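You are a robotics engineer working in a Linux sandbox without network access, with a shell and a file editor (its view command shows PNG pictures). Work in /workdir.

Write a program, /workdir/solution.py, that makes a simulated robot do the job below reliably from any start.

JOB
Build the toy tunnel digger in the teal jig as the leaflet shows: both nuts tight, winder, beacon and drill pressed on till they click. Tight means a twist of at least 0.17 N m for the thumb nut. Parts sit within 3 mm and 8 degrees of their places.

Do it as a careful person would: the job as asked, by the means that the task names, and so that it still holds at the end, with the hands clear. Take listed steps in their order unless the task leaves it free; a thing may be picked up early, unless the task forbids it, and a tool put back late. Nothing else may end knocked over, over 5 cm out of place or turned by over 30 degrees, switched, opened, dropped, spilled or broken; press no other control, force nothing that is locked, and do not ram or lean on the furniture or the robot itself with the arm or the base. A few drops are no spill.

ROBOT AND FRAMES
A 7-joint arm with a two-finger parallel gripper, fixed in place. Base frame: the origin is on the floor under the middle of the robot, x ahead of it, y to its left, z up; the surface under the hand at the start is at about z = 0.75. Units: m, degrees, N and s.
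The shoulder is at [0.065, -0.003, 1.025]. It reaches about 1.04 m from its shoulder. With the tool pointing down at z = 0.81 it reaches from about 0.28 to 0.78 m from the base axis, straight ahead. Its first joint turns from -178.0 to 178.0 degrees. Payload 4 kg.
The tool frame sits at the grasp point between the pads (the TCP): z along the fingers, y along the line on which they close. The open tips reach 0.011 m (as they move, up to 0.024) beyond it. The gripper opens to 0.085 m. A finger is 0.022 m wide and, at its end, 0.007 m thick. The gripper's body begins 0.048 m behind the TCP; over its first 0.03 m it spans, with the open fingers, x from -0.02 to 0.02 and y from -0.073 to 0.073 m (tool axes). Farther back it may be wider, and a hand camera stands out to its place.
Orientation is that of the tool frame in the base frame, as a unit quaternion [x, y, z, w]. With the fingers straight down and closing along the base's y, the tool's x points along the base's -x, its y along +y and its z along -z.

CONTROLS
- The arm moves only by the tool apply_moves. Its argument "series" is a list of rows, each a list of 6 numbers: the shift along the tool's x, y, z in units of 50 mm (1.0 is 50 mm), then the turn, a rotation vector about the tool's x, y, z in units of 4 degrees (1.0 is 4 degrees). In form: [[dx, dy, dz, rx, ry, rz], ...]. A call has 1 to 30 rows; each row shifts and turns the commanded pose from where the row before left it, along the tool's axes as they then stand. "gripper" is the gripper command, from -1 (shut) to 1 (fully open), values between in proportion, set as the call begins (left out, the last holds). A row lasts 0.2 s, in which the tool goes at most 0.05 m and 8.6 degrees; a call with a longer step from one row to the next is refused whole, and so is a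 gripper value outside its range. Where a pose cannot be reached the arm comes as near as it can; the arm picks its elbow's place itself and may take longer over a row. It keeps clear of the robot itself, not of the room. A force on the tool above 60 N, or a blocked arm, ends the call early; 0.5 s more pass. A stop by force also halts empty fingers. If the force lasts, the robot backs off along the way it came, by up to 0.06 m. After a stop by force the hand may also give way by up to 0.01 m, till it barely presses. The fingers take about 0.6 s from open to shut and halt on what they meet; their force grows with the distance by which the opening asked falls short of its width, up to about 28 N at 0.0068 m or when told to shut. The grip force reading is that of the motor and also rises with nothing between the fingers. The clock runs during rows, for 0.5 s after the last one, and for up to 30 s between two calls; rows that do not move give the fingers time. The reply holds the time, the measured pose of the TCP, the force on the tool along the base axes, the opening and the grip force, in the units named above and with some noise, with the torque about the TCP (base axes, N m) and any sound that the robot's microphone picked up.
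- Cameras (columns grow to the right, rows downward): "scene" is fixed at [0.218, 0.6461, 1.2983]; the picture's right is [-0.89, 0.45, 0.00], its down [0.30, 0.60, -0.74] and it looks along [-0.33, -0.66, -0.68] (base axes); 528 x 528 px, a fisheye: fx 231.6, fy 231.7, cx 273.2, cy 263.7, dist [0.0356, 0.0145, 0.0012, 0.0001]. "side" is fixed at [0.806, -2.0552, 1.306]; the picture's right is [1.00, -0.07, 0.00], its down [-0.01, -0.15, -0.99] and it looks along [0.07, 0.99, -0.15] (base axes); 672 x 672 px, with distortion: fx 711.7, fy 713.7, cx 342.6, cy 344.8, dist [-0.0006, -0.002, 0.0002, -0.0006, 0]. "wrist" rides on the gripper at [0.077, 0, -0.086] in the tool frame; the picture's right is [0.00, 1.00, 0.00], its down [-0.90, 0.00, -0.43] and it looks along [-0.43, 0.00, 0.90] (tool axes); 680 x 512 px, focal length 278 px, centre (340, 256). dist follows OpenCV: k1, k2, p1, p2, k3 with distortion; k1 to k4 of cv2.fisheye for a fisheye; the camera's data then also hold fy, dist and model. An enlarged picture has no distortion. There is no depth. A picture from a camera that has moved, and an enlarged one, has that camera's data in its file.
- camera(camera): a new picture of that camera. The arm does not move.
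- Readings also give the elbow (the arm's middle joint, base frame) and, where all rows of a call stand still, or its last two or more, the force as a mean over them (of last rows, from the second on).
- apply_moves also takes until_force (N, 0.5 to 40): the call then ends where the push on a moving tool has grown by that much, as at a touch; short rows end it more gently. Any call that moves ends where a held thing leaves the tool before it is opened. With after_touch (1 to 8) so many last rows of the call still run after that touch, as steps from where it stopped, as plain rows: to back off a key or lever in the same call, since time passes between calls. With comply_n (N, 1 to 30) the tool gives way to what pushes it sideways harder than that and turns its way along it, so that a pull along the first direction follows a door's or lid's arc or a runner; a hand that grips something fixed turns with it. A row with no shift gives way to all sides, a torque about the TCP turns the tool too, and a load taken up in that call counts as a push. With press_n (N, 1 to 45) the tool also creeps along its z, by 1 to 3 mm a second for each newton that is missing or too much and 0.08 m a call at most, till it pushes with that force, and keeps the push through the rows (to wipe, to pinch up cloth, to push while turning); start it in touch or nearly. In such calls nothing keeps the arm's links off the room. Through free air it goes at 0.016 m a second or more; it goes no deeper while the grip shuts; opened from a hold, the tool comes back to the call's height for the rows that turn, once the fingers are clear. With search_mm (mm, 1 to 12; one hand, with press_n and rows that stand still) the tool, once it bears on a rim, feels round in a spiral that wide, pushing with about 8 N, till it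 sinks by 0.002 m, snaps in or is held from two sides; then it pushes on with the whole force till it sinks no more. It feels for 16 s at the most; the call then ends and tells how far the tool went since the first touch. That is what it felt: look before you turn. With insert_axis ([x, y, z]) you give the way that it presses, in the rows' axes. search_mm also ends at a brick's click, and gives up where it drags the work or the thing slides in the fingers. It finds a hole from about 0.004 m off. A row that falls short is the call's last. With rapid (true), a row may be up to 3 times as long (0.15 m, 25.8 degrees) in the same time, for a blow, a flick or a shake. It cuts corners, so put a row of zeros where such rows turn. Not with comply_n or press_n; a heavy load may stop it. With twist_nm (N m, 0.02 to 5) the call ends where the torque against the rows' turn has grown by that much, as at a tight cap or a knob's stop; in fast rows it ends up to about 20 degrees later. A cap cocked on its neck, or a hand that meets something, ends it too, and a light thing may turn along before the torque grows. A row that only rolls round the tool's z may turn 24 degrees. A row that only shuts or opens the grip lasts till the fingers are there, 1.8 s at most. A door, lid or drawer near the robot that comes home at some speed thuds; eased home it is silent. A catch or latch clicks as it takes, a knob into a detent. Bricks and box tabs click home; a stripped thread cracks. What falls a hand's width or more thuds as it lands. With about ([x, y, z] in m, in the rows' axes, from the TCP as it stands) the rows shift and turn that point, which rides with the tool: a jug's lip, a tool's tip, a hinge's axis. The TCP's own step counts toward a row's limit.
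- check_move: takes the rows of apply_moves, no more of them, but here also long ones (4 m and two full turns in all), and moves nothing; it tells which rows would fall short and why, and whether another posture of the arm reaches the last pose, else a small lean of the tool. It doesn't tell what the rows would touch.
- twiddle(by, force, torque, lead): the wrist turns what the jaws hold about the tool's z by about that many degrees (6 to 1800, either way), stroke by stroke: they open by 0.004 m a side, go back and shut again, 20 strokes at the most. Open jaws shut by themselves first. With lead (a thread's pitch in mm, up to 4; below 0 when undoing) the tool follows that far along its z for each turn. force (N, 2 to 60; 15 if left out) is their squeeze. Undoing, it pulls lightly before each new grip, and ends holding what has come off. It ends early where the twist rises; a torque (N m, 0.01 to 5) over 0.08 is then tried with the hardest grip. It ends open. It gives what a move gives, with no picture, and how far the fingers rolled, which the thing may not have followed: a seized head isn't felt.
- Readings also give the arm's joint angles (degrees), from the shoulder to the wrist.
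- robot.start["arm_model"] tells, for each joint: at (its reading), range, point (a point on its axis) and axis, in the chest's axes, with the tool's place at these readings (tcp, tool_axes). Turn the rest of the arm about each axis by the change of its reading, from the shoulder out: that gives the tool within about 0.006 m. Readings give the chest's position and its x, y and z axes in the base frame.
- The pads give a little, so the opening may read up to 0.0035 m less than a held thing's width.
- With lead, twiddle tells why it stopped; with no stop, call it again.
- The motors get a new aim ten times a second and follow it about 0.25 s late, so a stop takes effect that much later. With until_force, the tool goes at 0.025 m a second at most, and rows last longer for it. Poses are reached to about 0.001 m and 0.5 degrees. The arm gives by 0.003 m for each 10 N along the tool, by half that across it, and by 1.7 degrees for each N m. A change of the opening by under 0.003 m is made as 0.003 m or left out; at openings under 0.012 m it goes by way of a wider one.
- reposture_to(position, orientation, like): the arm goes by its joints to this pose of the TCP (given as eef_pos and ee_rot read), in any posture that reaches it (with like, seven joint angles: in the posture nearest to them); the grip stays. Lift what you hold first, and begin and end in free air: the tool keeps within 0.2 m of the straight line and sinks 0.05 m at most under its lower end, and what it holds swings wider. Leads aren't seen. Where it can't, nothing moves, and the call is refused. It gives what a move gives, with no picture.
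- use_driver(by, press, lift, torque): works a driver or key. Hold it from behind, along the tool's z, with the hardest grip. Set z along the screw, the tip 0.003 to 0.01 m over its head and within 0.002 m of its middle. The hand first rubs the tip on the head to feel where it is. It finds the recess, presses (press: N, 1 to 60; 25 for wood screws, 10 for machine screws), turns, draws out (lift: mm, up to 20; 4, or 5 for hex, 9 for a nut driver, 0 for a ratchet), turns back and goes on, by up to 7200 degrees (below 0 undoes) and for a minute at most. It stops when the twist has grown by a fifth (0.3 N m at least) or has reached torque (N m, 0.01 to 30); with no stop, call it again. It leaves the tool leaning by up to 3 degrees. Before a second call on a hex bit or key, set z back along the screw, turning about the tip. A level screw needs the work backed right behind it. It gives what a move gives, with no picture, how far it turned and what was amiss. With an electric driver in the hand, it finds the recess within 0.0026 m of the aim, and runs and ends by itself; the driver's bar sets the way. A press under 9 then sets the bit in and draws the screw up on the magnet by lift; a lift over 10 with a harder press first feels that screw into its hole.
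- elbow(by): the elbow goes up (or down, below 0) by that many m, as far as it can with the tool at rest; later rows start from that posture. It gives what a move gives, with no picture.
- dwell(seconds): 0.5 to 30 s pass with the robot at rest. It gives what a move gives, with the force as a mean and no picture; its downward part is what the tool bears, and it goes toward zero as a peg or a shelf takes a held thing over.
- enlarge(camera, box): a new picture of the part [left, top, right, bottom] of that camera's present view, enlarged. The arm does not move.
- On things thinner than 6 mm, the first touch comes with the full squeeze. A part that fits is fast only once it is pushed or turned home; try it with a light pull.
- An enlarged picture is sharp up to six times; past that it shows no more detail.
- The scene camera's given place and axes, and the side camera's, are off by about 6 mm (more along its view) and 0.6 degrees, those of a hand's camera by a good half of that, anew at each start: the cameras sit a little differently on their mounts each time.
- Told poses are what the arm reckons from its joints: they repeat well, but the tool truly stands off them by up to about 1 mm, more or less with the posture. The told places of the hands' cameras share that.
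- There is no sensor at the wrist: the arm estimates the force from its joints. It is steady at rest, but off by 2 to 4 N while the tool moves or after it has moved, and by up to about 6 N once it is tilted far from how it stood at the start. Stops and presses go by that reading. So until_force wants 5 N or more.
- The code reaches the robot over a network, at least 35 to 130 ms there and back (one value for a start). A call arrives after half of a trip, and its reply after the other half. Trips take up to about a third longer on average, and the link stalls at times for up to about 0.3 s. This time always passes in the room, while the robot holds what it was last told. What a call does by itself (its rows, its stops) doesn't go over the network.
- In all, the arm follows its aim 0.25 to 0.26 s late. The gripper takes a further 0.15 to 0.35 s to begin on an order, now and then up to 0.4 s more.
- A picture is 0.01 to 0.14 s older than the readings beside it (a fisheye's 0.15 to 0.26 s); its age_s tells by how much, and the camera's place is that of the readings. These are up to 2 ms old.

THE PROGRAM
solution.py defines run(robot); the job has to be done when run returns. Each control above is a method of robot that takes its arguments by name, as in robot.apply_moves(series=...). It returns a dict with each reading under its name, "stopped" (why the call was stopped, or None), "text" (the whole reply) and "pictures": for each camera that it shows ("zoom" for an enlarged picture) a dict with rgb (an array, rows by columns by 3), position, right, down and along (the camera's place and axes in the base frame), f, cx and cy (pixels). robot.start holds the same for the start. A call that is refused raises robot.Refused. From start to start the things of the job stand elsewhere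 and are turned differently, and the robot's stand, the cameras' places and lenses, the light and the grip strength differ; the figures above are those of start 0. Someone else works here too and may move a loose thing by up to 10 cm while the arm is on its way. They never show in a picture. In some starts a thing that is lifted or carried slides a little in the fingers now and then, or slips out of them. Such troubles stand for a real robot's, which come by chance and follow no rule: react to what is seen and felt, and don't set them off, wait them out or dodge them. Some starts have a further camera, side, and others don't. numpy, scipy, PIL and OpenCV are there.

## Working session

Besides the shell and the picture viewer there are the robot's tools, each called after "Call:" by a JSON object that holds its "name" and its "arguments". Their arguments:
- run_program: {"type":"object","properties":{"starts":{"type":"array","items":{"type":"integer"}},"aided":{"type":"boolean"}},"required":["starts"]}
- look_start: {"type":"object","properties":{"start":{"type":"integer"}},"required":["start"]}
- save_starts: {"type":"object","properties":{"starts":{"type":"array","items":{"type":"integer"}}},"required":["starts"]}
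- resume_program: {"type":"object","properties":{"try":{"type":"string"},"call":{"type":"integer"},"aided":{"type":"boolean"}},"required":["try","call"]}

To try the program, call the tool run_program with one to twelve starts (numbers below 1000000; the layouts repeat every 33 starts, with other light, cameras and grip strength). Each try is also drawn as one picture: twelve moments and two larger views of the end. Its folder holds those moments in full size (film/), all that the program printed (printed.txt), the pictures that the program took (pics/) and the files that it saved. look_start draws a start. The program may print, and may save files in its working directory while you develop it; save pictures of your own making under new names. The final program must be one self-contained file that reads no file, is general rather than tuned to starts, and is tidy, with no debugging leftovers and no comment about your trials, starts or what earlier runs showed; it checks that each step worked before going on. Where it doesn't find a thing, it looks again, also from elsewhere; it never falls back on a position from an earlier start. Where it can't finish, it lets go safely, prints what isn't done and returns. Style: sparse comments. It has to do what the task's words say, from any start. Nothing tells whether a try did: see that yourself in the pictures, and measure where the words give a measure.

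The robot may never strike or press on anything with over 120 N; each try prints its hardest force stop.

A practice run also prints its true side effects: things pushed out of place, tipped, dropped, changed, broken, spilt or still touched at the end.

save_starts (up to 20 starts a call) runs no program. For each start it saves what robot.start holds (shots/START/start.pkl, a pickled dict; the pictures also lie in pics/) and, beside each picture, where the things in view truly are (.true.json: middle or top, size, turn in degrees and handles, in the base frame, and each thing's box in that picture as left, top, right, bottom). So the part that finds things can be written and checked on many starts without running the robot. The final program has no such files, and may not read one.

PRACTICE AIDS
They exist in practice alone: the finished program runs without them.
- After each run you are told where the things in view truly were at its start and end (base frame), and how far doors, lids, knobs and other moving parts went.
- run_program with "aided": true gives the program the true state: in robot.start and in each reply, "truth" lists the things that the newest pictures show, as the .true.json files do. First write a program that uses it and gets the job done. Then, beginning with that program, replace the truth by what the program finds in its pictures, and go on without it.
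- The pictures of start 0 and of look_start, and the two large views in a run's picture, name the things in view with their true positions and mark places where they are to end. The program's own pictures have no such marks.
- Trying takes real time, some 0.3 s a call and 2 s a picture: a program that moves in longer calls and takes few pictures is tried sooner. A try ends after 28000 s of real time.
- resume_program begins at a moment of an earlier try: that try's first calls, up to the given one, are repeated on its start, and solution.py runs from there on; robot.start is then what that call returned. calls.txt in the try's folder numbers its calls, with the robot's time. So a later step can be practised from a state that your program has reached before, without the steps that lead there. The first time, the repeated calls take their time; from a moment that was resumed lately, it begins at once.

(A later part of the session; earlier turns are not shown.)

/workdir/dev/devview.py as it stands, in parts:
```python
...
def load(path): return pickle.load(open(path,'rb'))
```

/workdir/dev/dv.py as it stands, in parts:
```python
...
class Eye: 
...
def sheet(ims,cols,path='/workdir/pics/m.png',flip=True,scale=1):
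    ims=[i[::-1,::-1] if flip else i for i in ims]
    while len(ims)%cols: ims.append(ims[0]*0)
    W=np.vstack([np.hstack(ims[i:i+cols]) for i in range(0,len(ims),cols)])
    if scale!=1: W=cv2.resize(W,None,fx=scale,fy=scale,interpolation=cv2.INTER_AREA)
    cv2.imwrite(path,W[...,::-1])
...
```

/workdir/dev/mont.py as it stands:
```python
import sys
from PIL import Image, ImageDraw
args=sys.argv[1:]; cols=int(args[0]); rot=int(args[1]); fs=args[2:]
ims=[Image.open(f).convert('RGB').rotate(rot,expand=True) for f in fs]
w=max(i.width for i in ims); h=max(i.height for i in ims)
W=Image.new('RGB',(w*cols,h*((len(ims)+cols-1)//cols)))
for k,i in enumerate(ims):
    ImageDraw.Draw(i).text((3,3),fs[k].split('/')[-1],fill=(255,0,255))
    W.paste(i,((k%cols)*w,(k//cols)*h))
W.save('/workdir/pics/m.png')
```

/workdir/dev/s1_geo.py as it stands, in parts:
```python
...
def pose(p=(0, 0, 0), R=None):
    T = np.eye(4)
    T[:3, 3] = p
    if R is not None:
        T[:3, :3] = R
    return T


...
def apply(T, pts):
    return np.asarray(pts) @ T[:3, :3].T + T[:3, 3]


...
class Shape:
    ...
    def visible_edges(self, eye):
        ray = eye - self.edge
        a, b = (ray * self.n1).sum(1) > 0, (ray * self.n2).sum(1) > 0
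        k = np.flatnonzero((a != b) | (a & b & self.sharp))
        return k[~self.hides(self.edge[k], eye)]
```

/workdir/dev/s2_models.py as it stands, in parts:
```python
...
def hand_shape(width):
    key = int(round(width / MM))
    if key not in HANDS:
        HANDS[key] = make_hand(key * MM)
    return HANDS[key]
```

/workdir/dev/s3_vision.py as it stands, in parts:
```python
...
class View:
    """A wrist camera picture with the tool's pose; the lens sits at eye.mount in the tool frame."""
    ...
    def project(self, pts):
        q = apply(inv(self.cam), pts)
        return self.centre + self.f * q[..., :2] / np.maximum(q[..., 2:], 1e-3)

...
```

View /workdir/pics/leaf1.png

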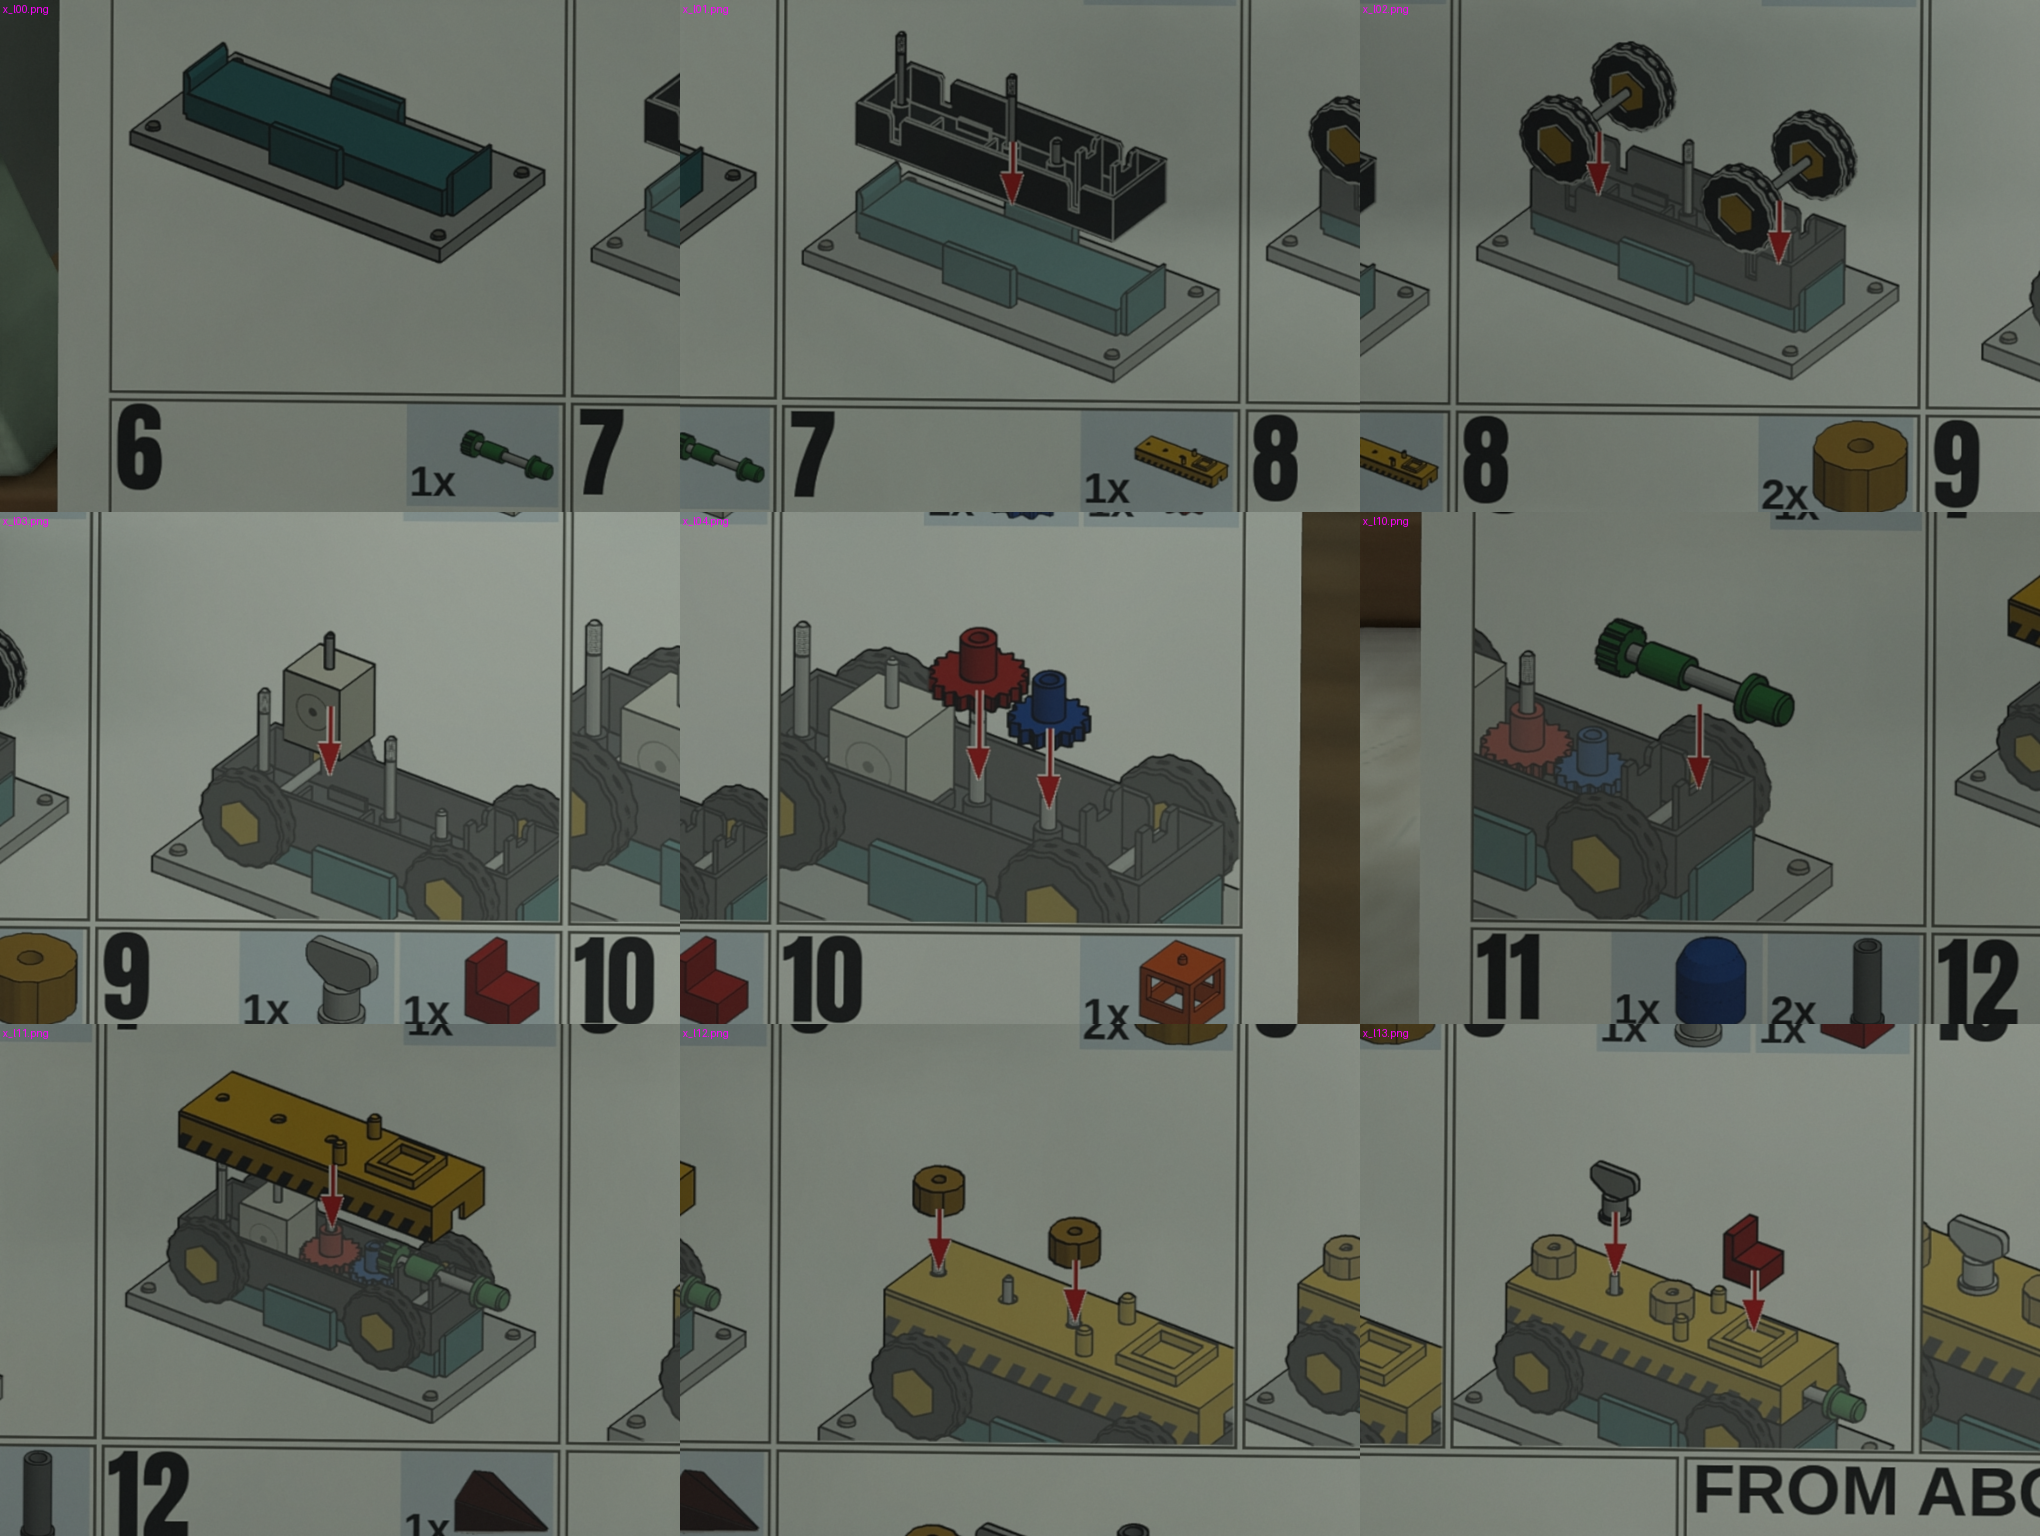

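View /workdir/pics/leaf2.png

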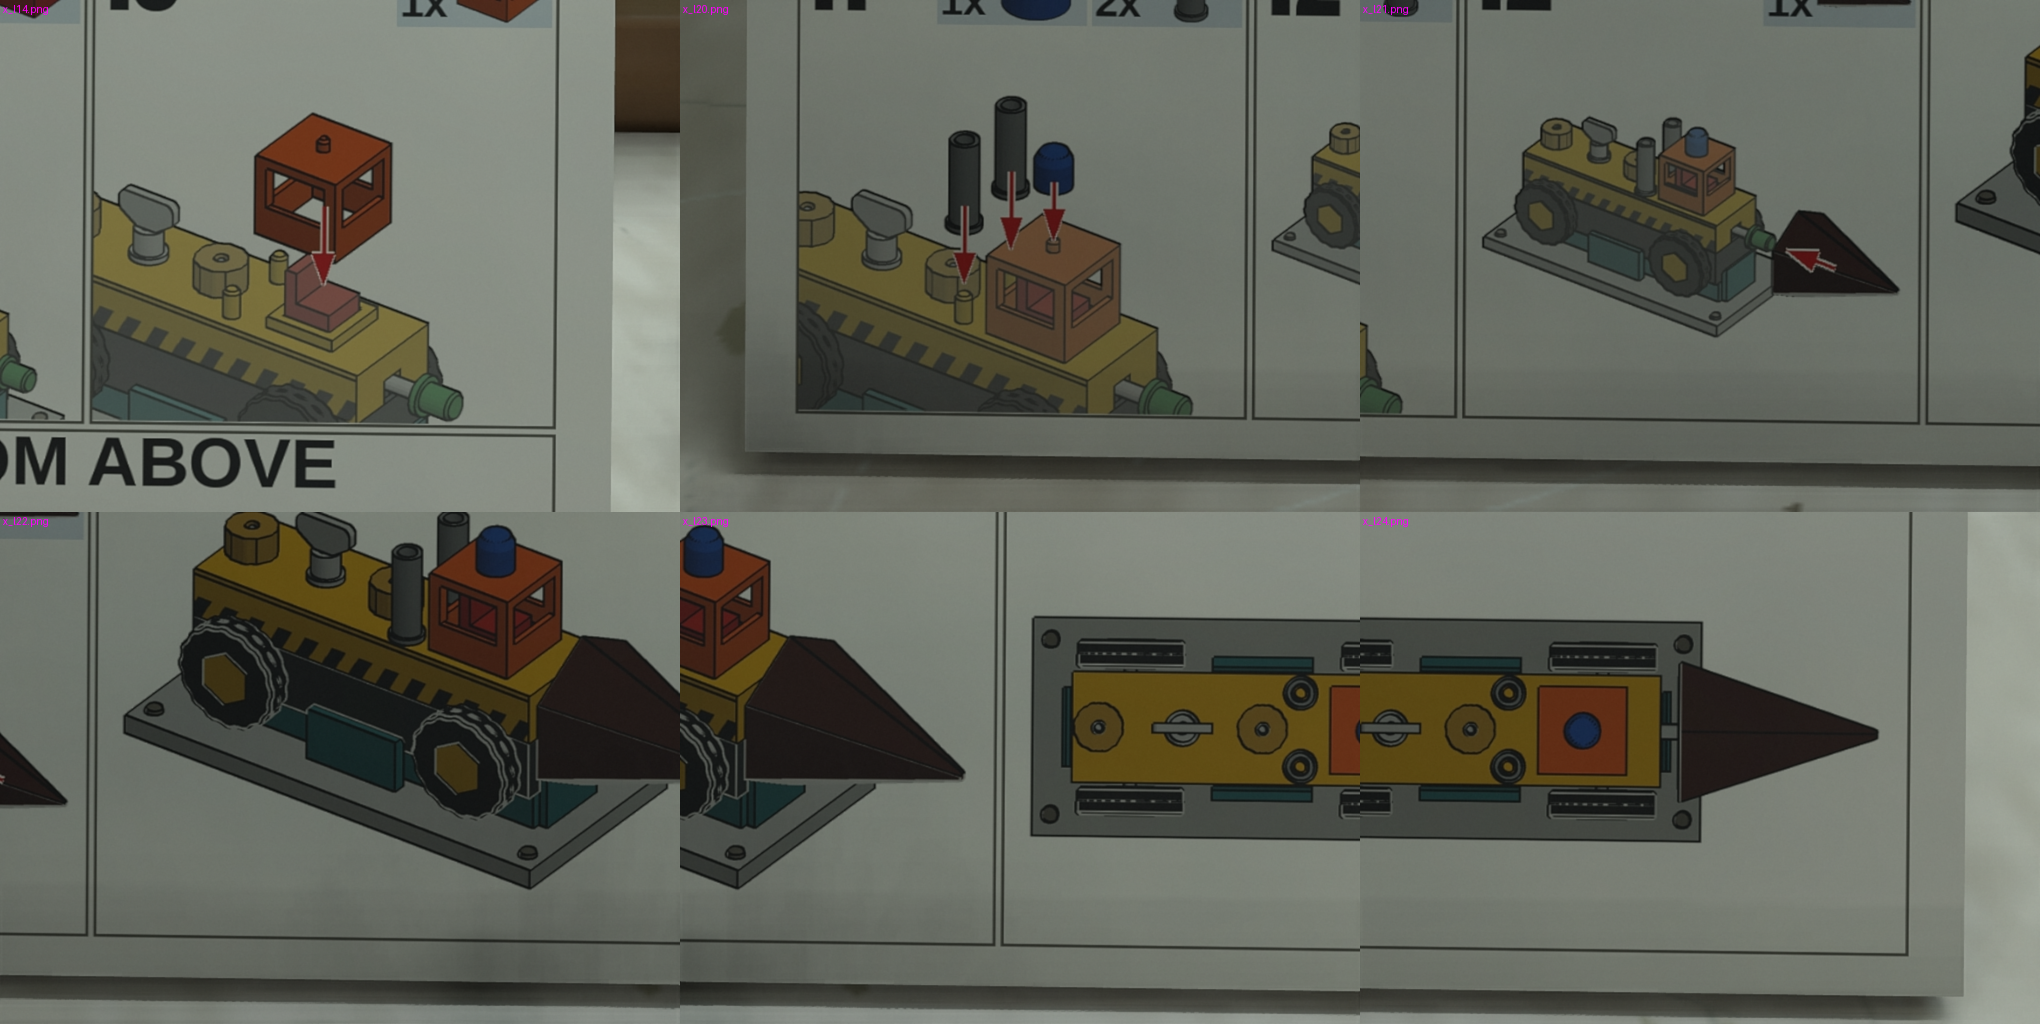

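View /workdir/pics/lay0.png

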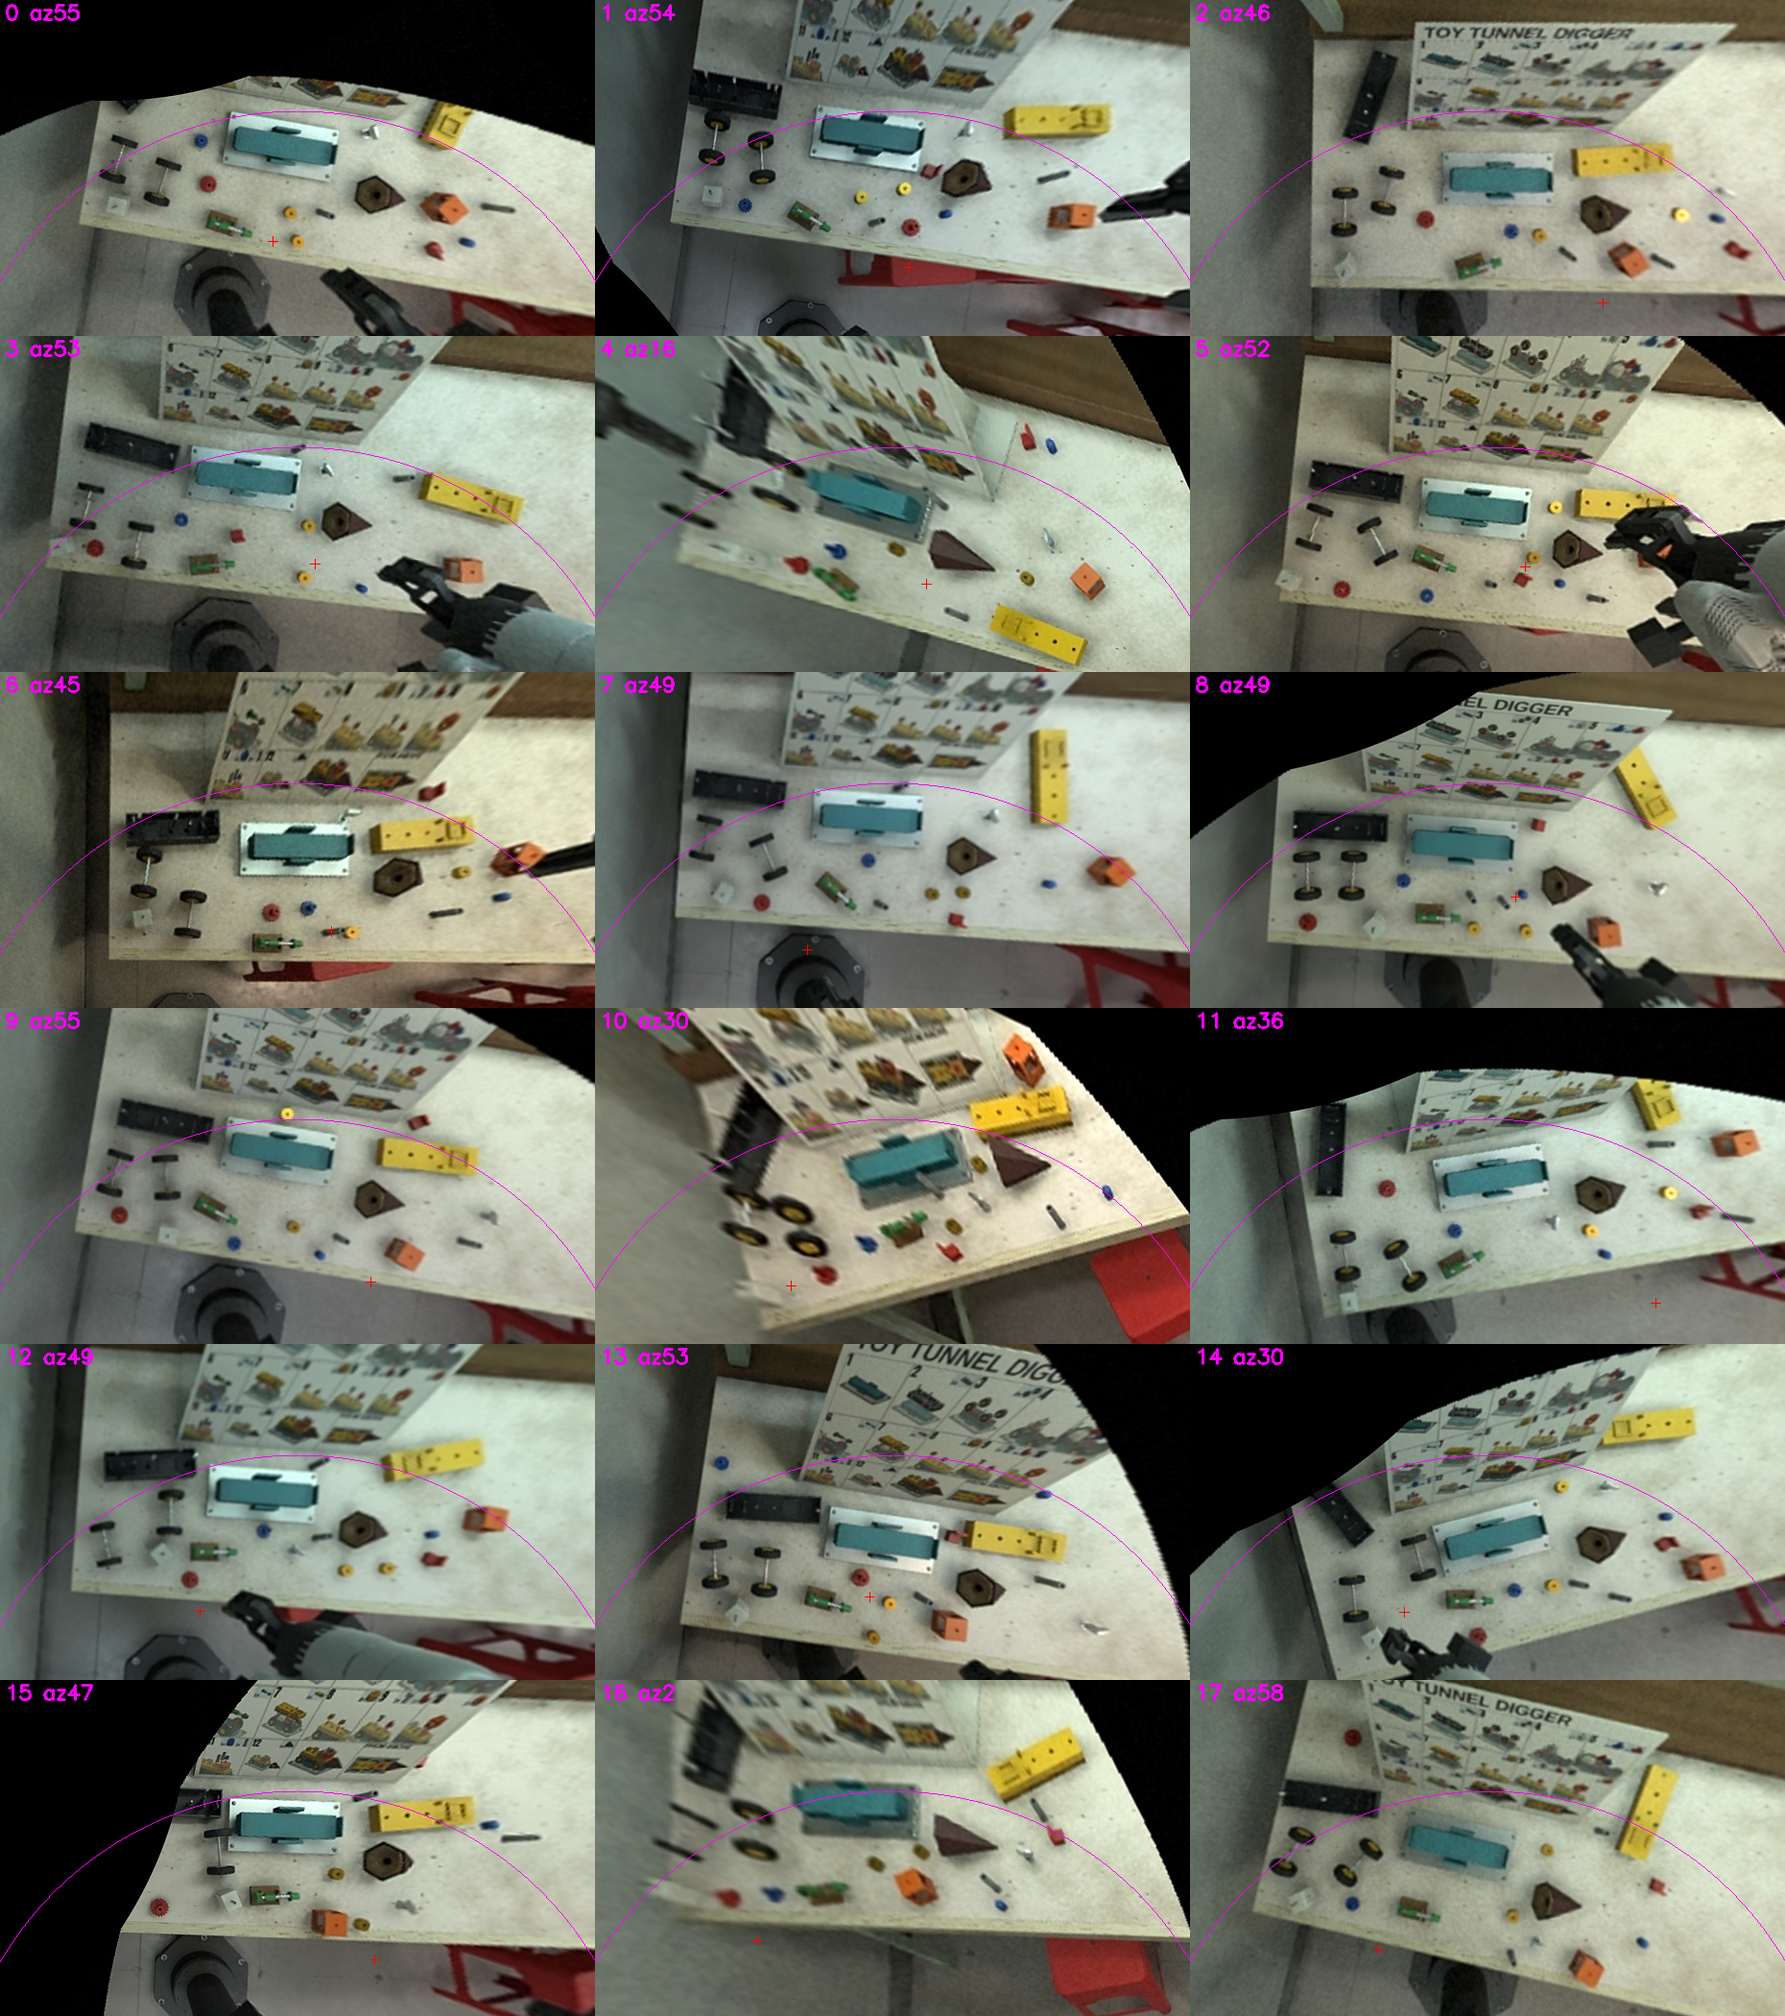

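```bash
cd /workdir && python dev/mont.py 4 0 runs/007_start8/x_side*.png runs/007_start8/x_fing*.png && python -c "
from PIL import Image
i=Image.open('pics/m.png');print(i.size)
i.resize((i.width*2//3,i.height*2//3)).save('pics/m.png')"
```

```text
(2720, 1344)
```

View /workdir/pics/m.png

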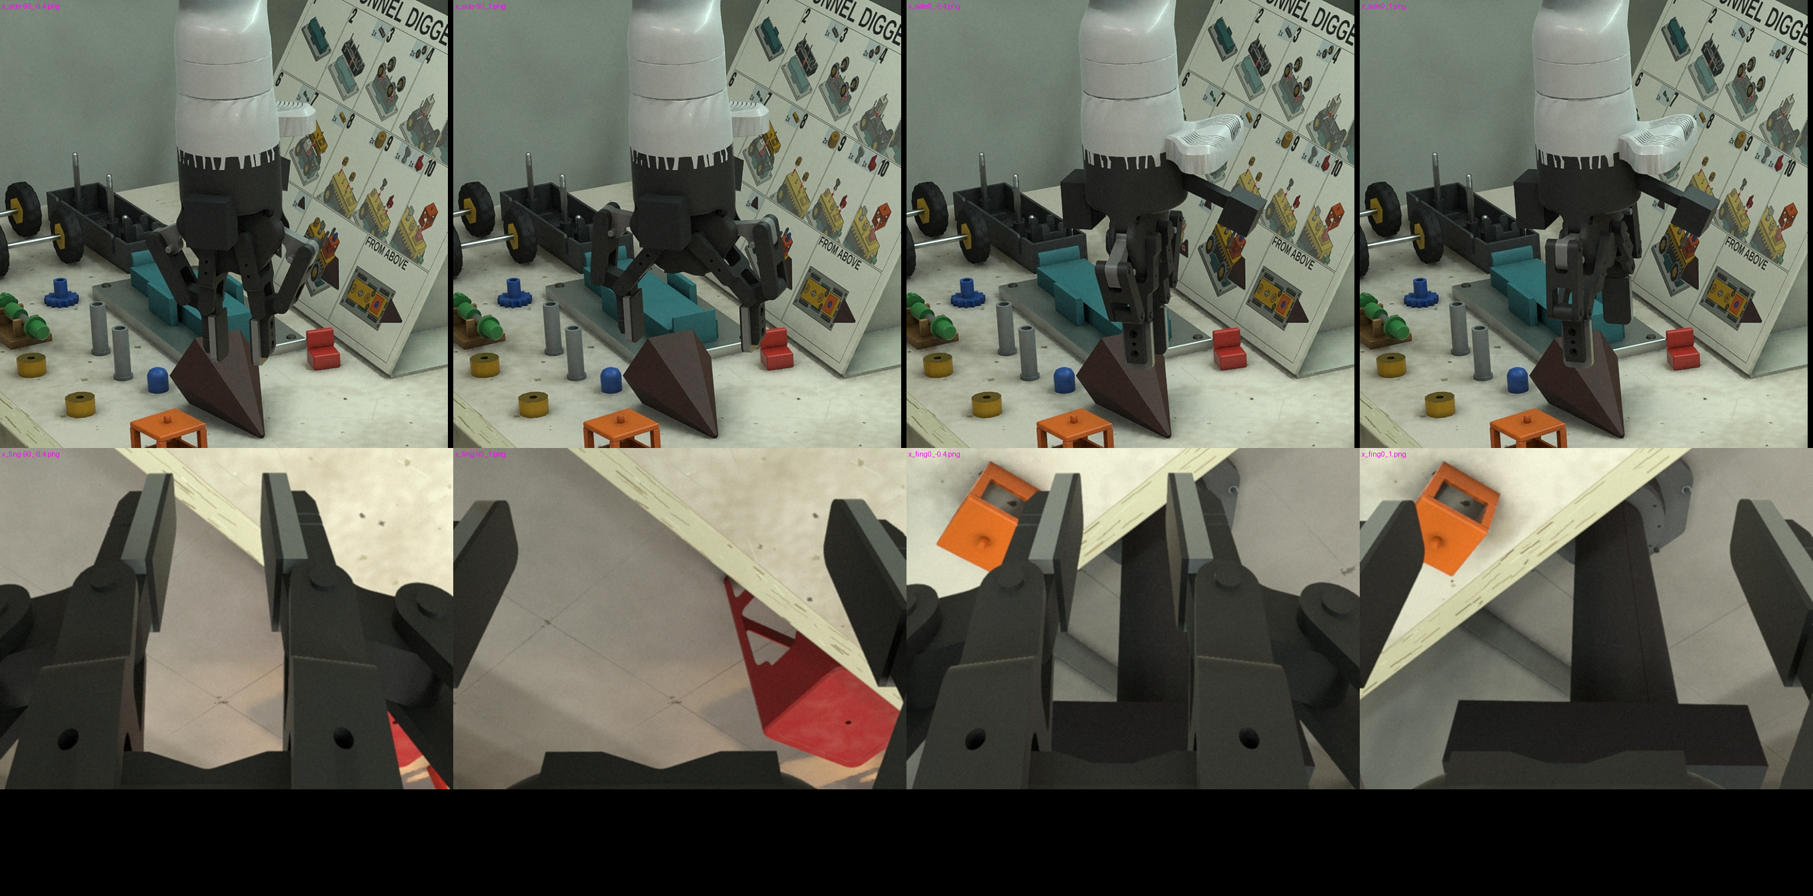

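View /workdir/pics/lay1.png

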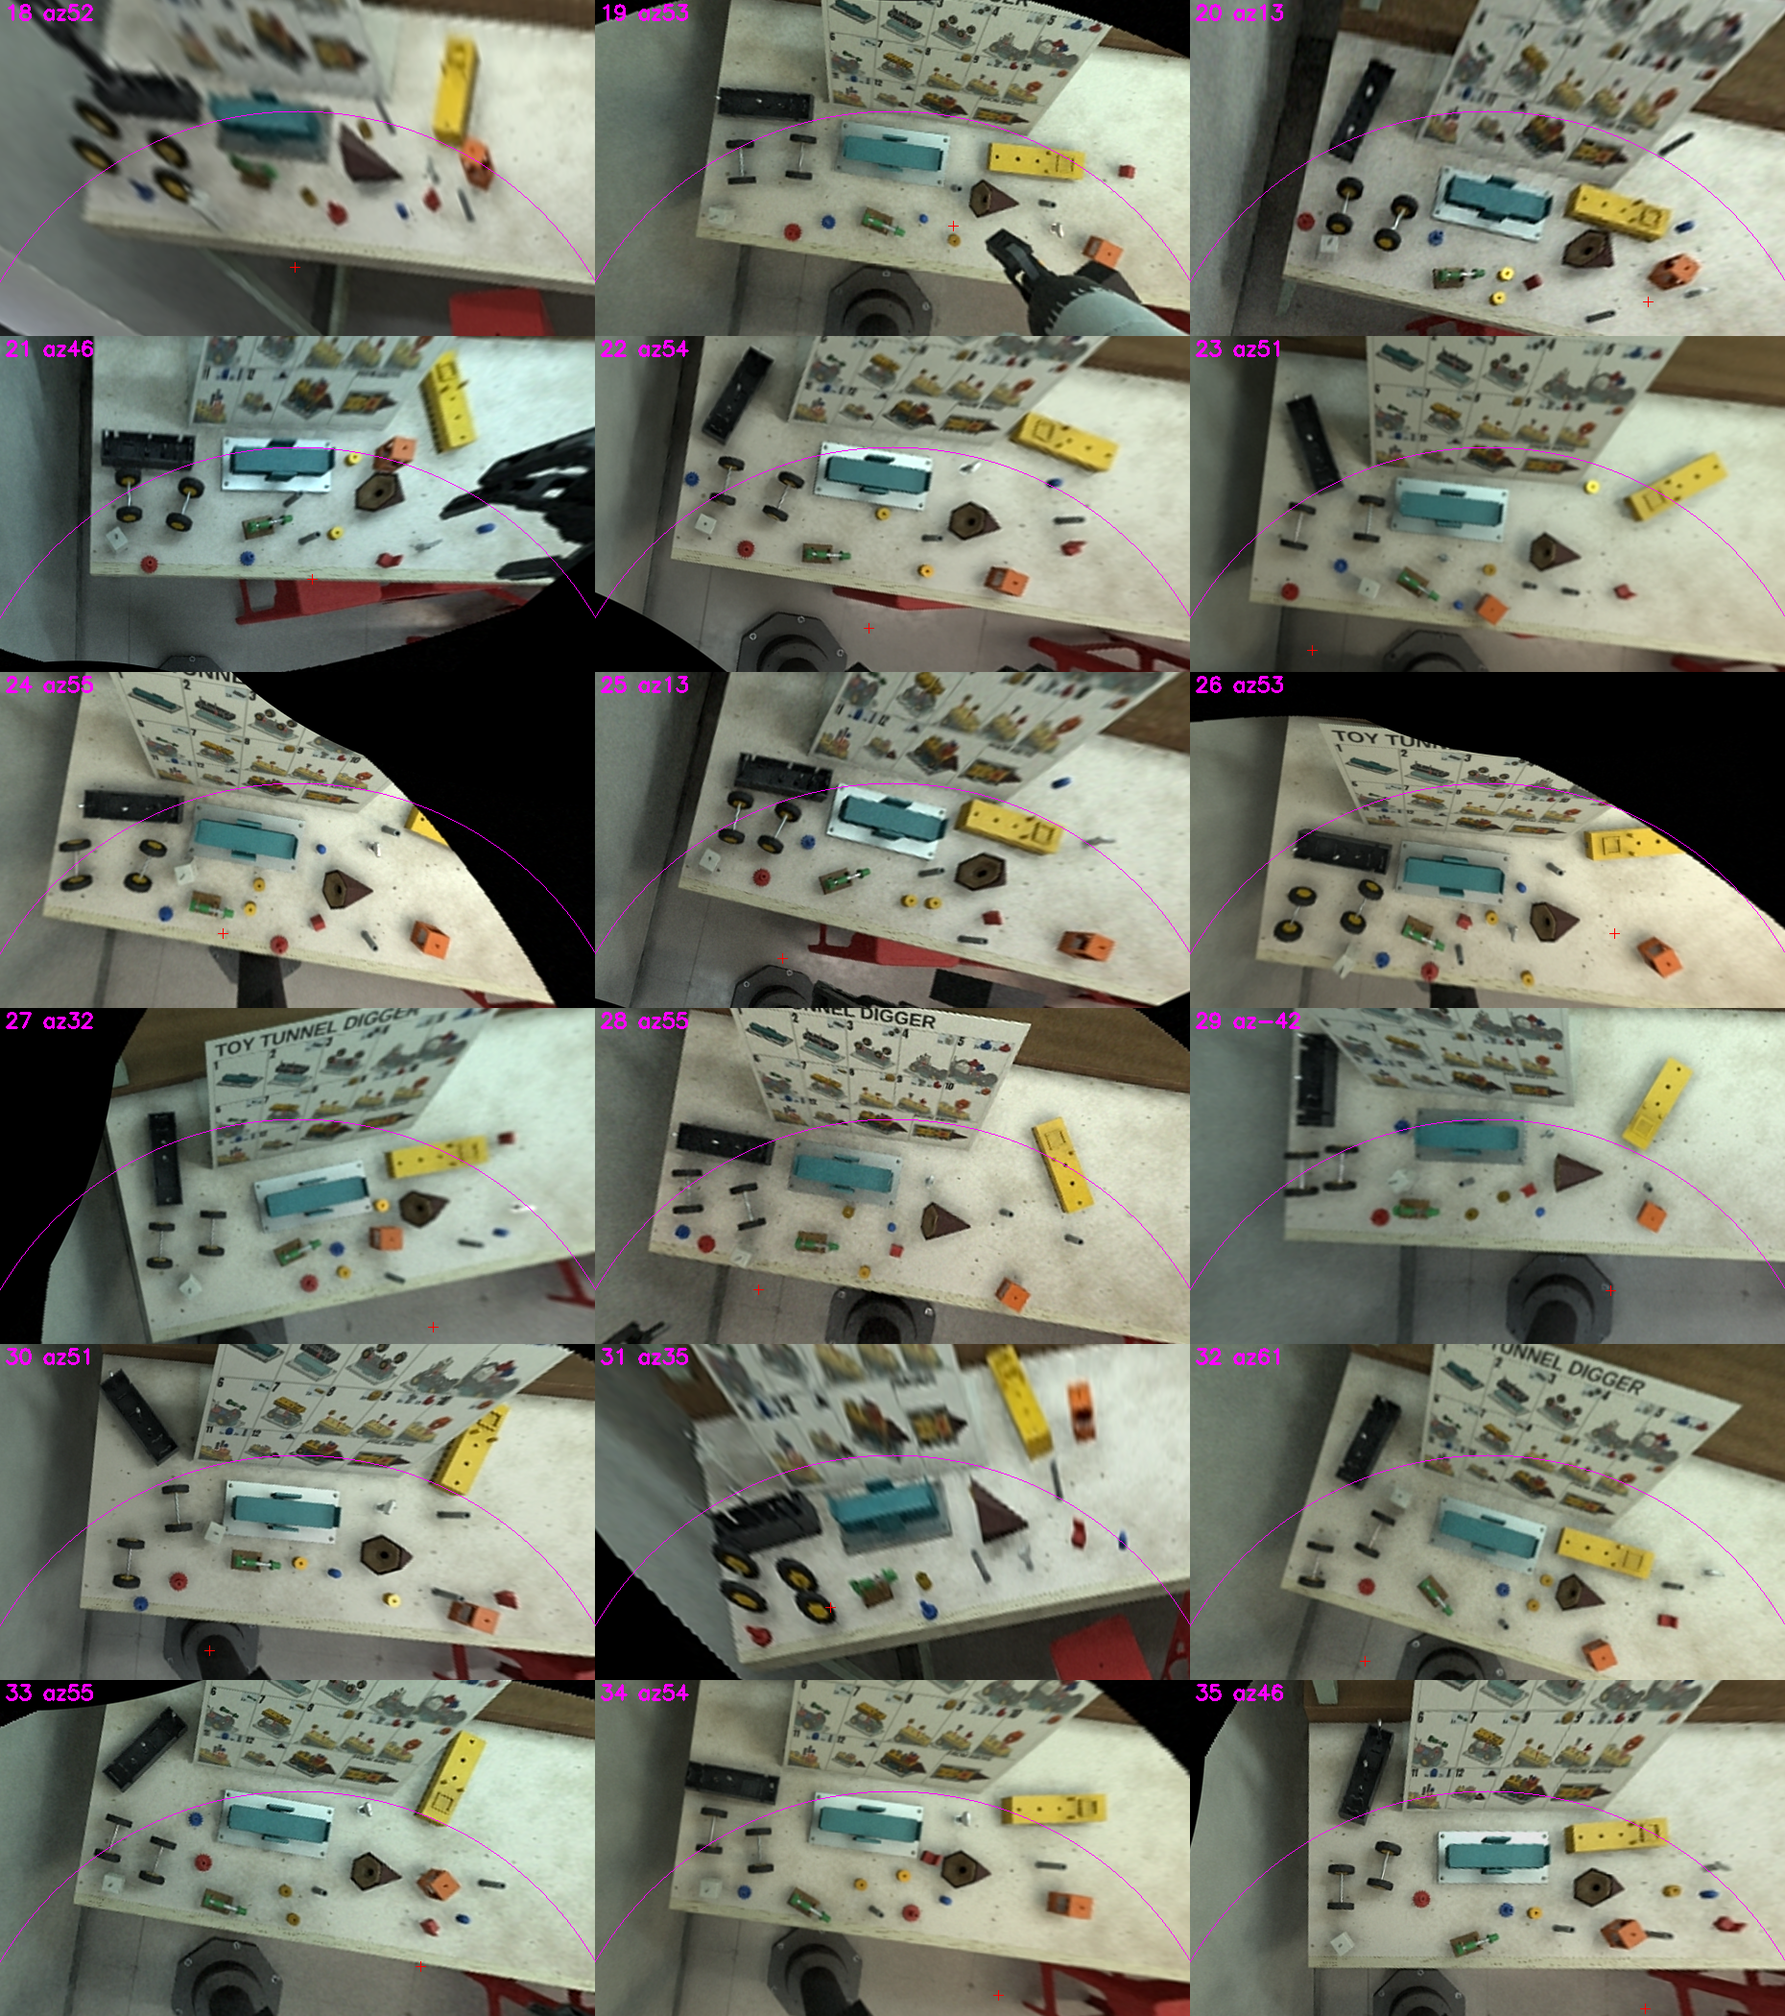

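```bash
cd /workdir/dev && cat > t_hand.py <<'EOF'
from dv import *
eye=Eye(pickle.load(open('mount6b.pkl','rb')))
ims=[]
for n,w in (('side-90_1',.0853),('side0_1',.0853),('side-90_-0.4',.0257)):
    P=pickle.load(open(f'../runs/007_start8/{n}.pkl','rb'))
    cam=pose(P['position'],np.array([P['right'],P['down'],P['along']]).T)
    T=pose(P['p'],P['R']); h=hand_shape(w)
    k=h.visible_edges(apply(inv(T),cam[:3,3]))
    q=apply(inv(cam)@T,h.edge[k]); px=np.array([P['cx'],P['cy']])+P['f']*q[:,:2]/q[:,2:]
    im=P['rgb'].copy()
    for p in px: cv2.circle(im,tuple(p.round().astype(int)),1,(255,0,255),-1)
    print(P['f'],P['rgb'].shape, 'mm/px',q[:,2].mean()/P['f']*1000)
    ims.append(cv2.resize(im,(680,680))[:600])
for n,w in (('fing-90_1',.0853),('fing-90_-0.4',.0257),):
    P=pickle.load(open(f'../runs/007_start8/{n}.pkl','rb')); v=View(P,eye,w); h=hand_shape(w)
    k=h.visible_edges(eye.mount[:3,3]); px=v.project(apply(v.tool,h.edge[k])); im=P['rgb'].copy()
    for p in px: cv2.circle(im,tuple(np.clip(p,-9,999).round().astype(int)),1,(255,0,255),-1)
    ims.append(np.pad(im,((0,88),(0,0),(0,0))))
P=pickle.load(open(f'../runs/006_start8/grip1.pkl','rb')); print(P['f']); v=View(P,eye,.085); h=hand_shape(.085)
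k=h.visible_edges(eye.mount[:3,3]); px=v.project(apply(v.tool,h.edge[k])); im=P['rgb'].copy()
for p in px: cv2.circle(im,tuple(np.clip(p,-9,999).round().astype(int)),1,(255,0,255),-1)
ims.append(np.pad(im,((0,88),(0,0),(0,0))))
sheet(ims,3,flip=False)
EOF
python t_hand.py
```

```text
4485.0 (672, 672, 3) mm/px 0.4927400303038219
4485.0 (672, 672, 3) mm/px 0.4894195852811808
4485.0 (672, 672, 3) mm/px 0.49337822958083477
277.7
```

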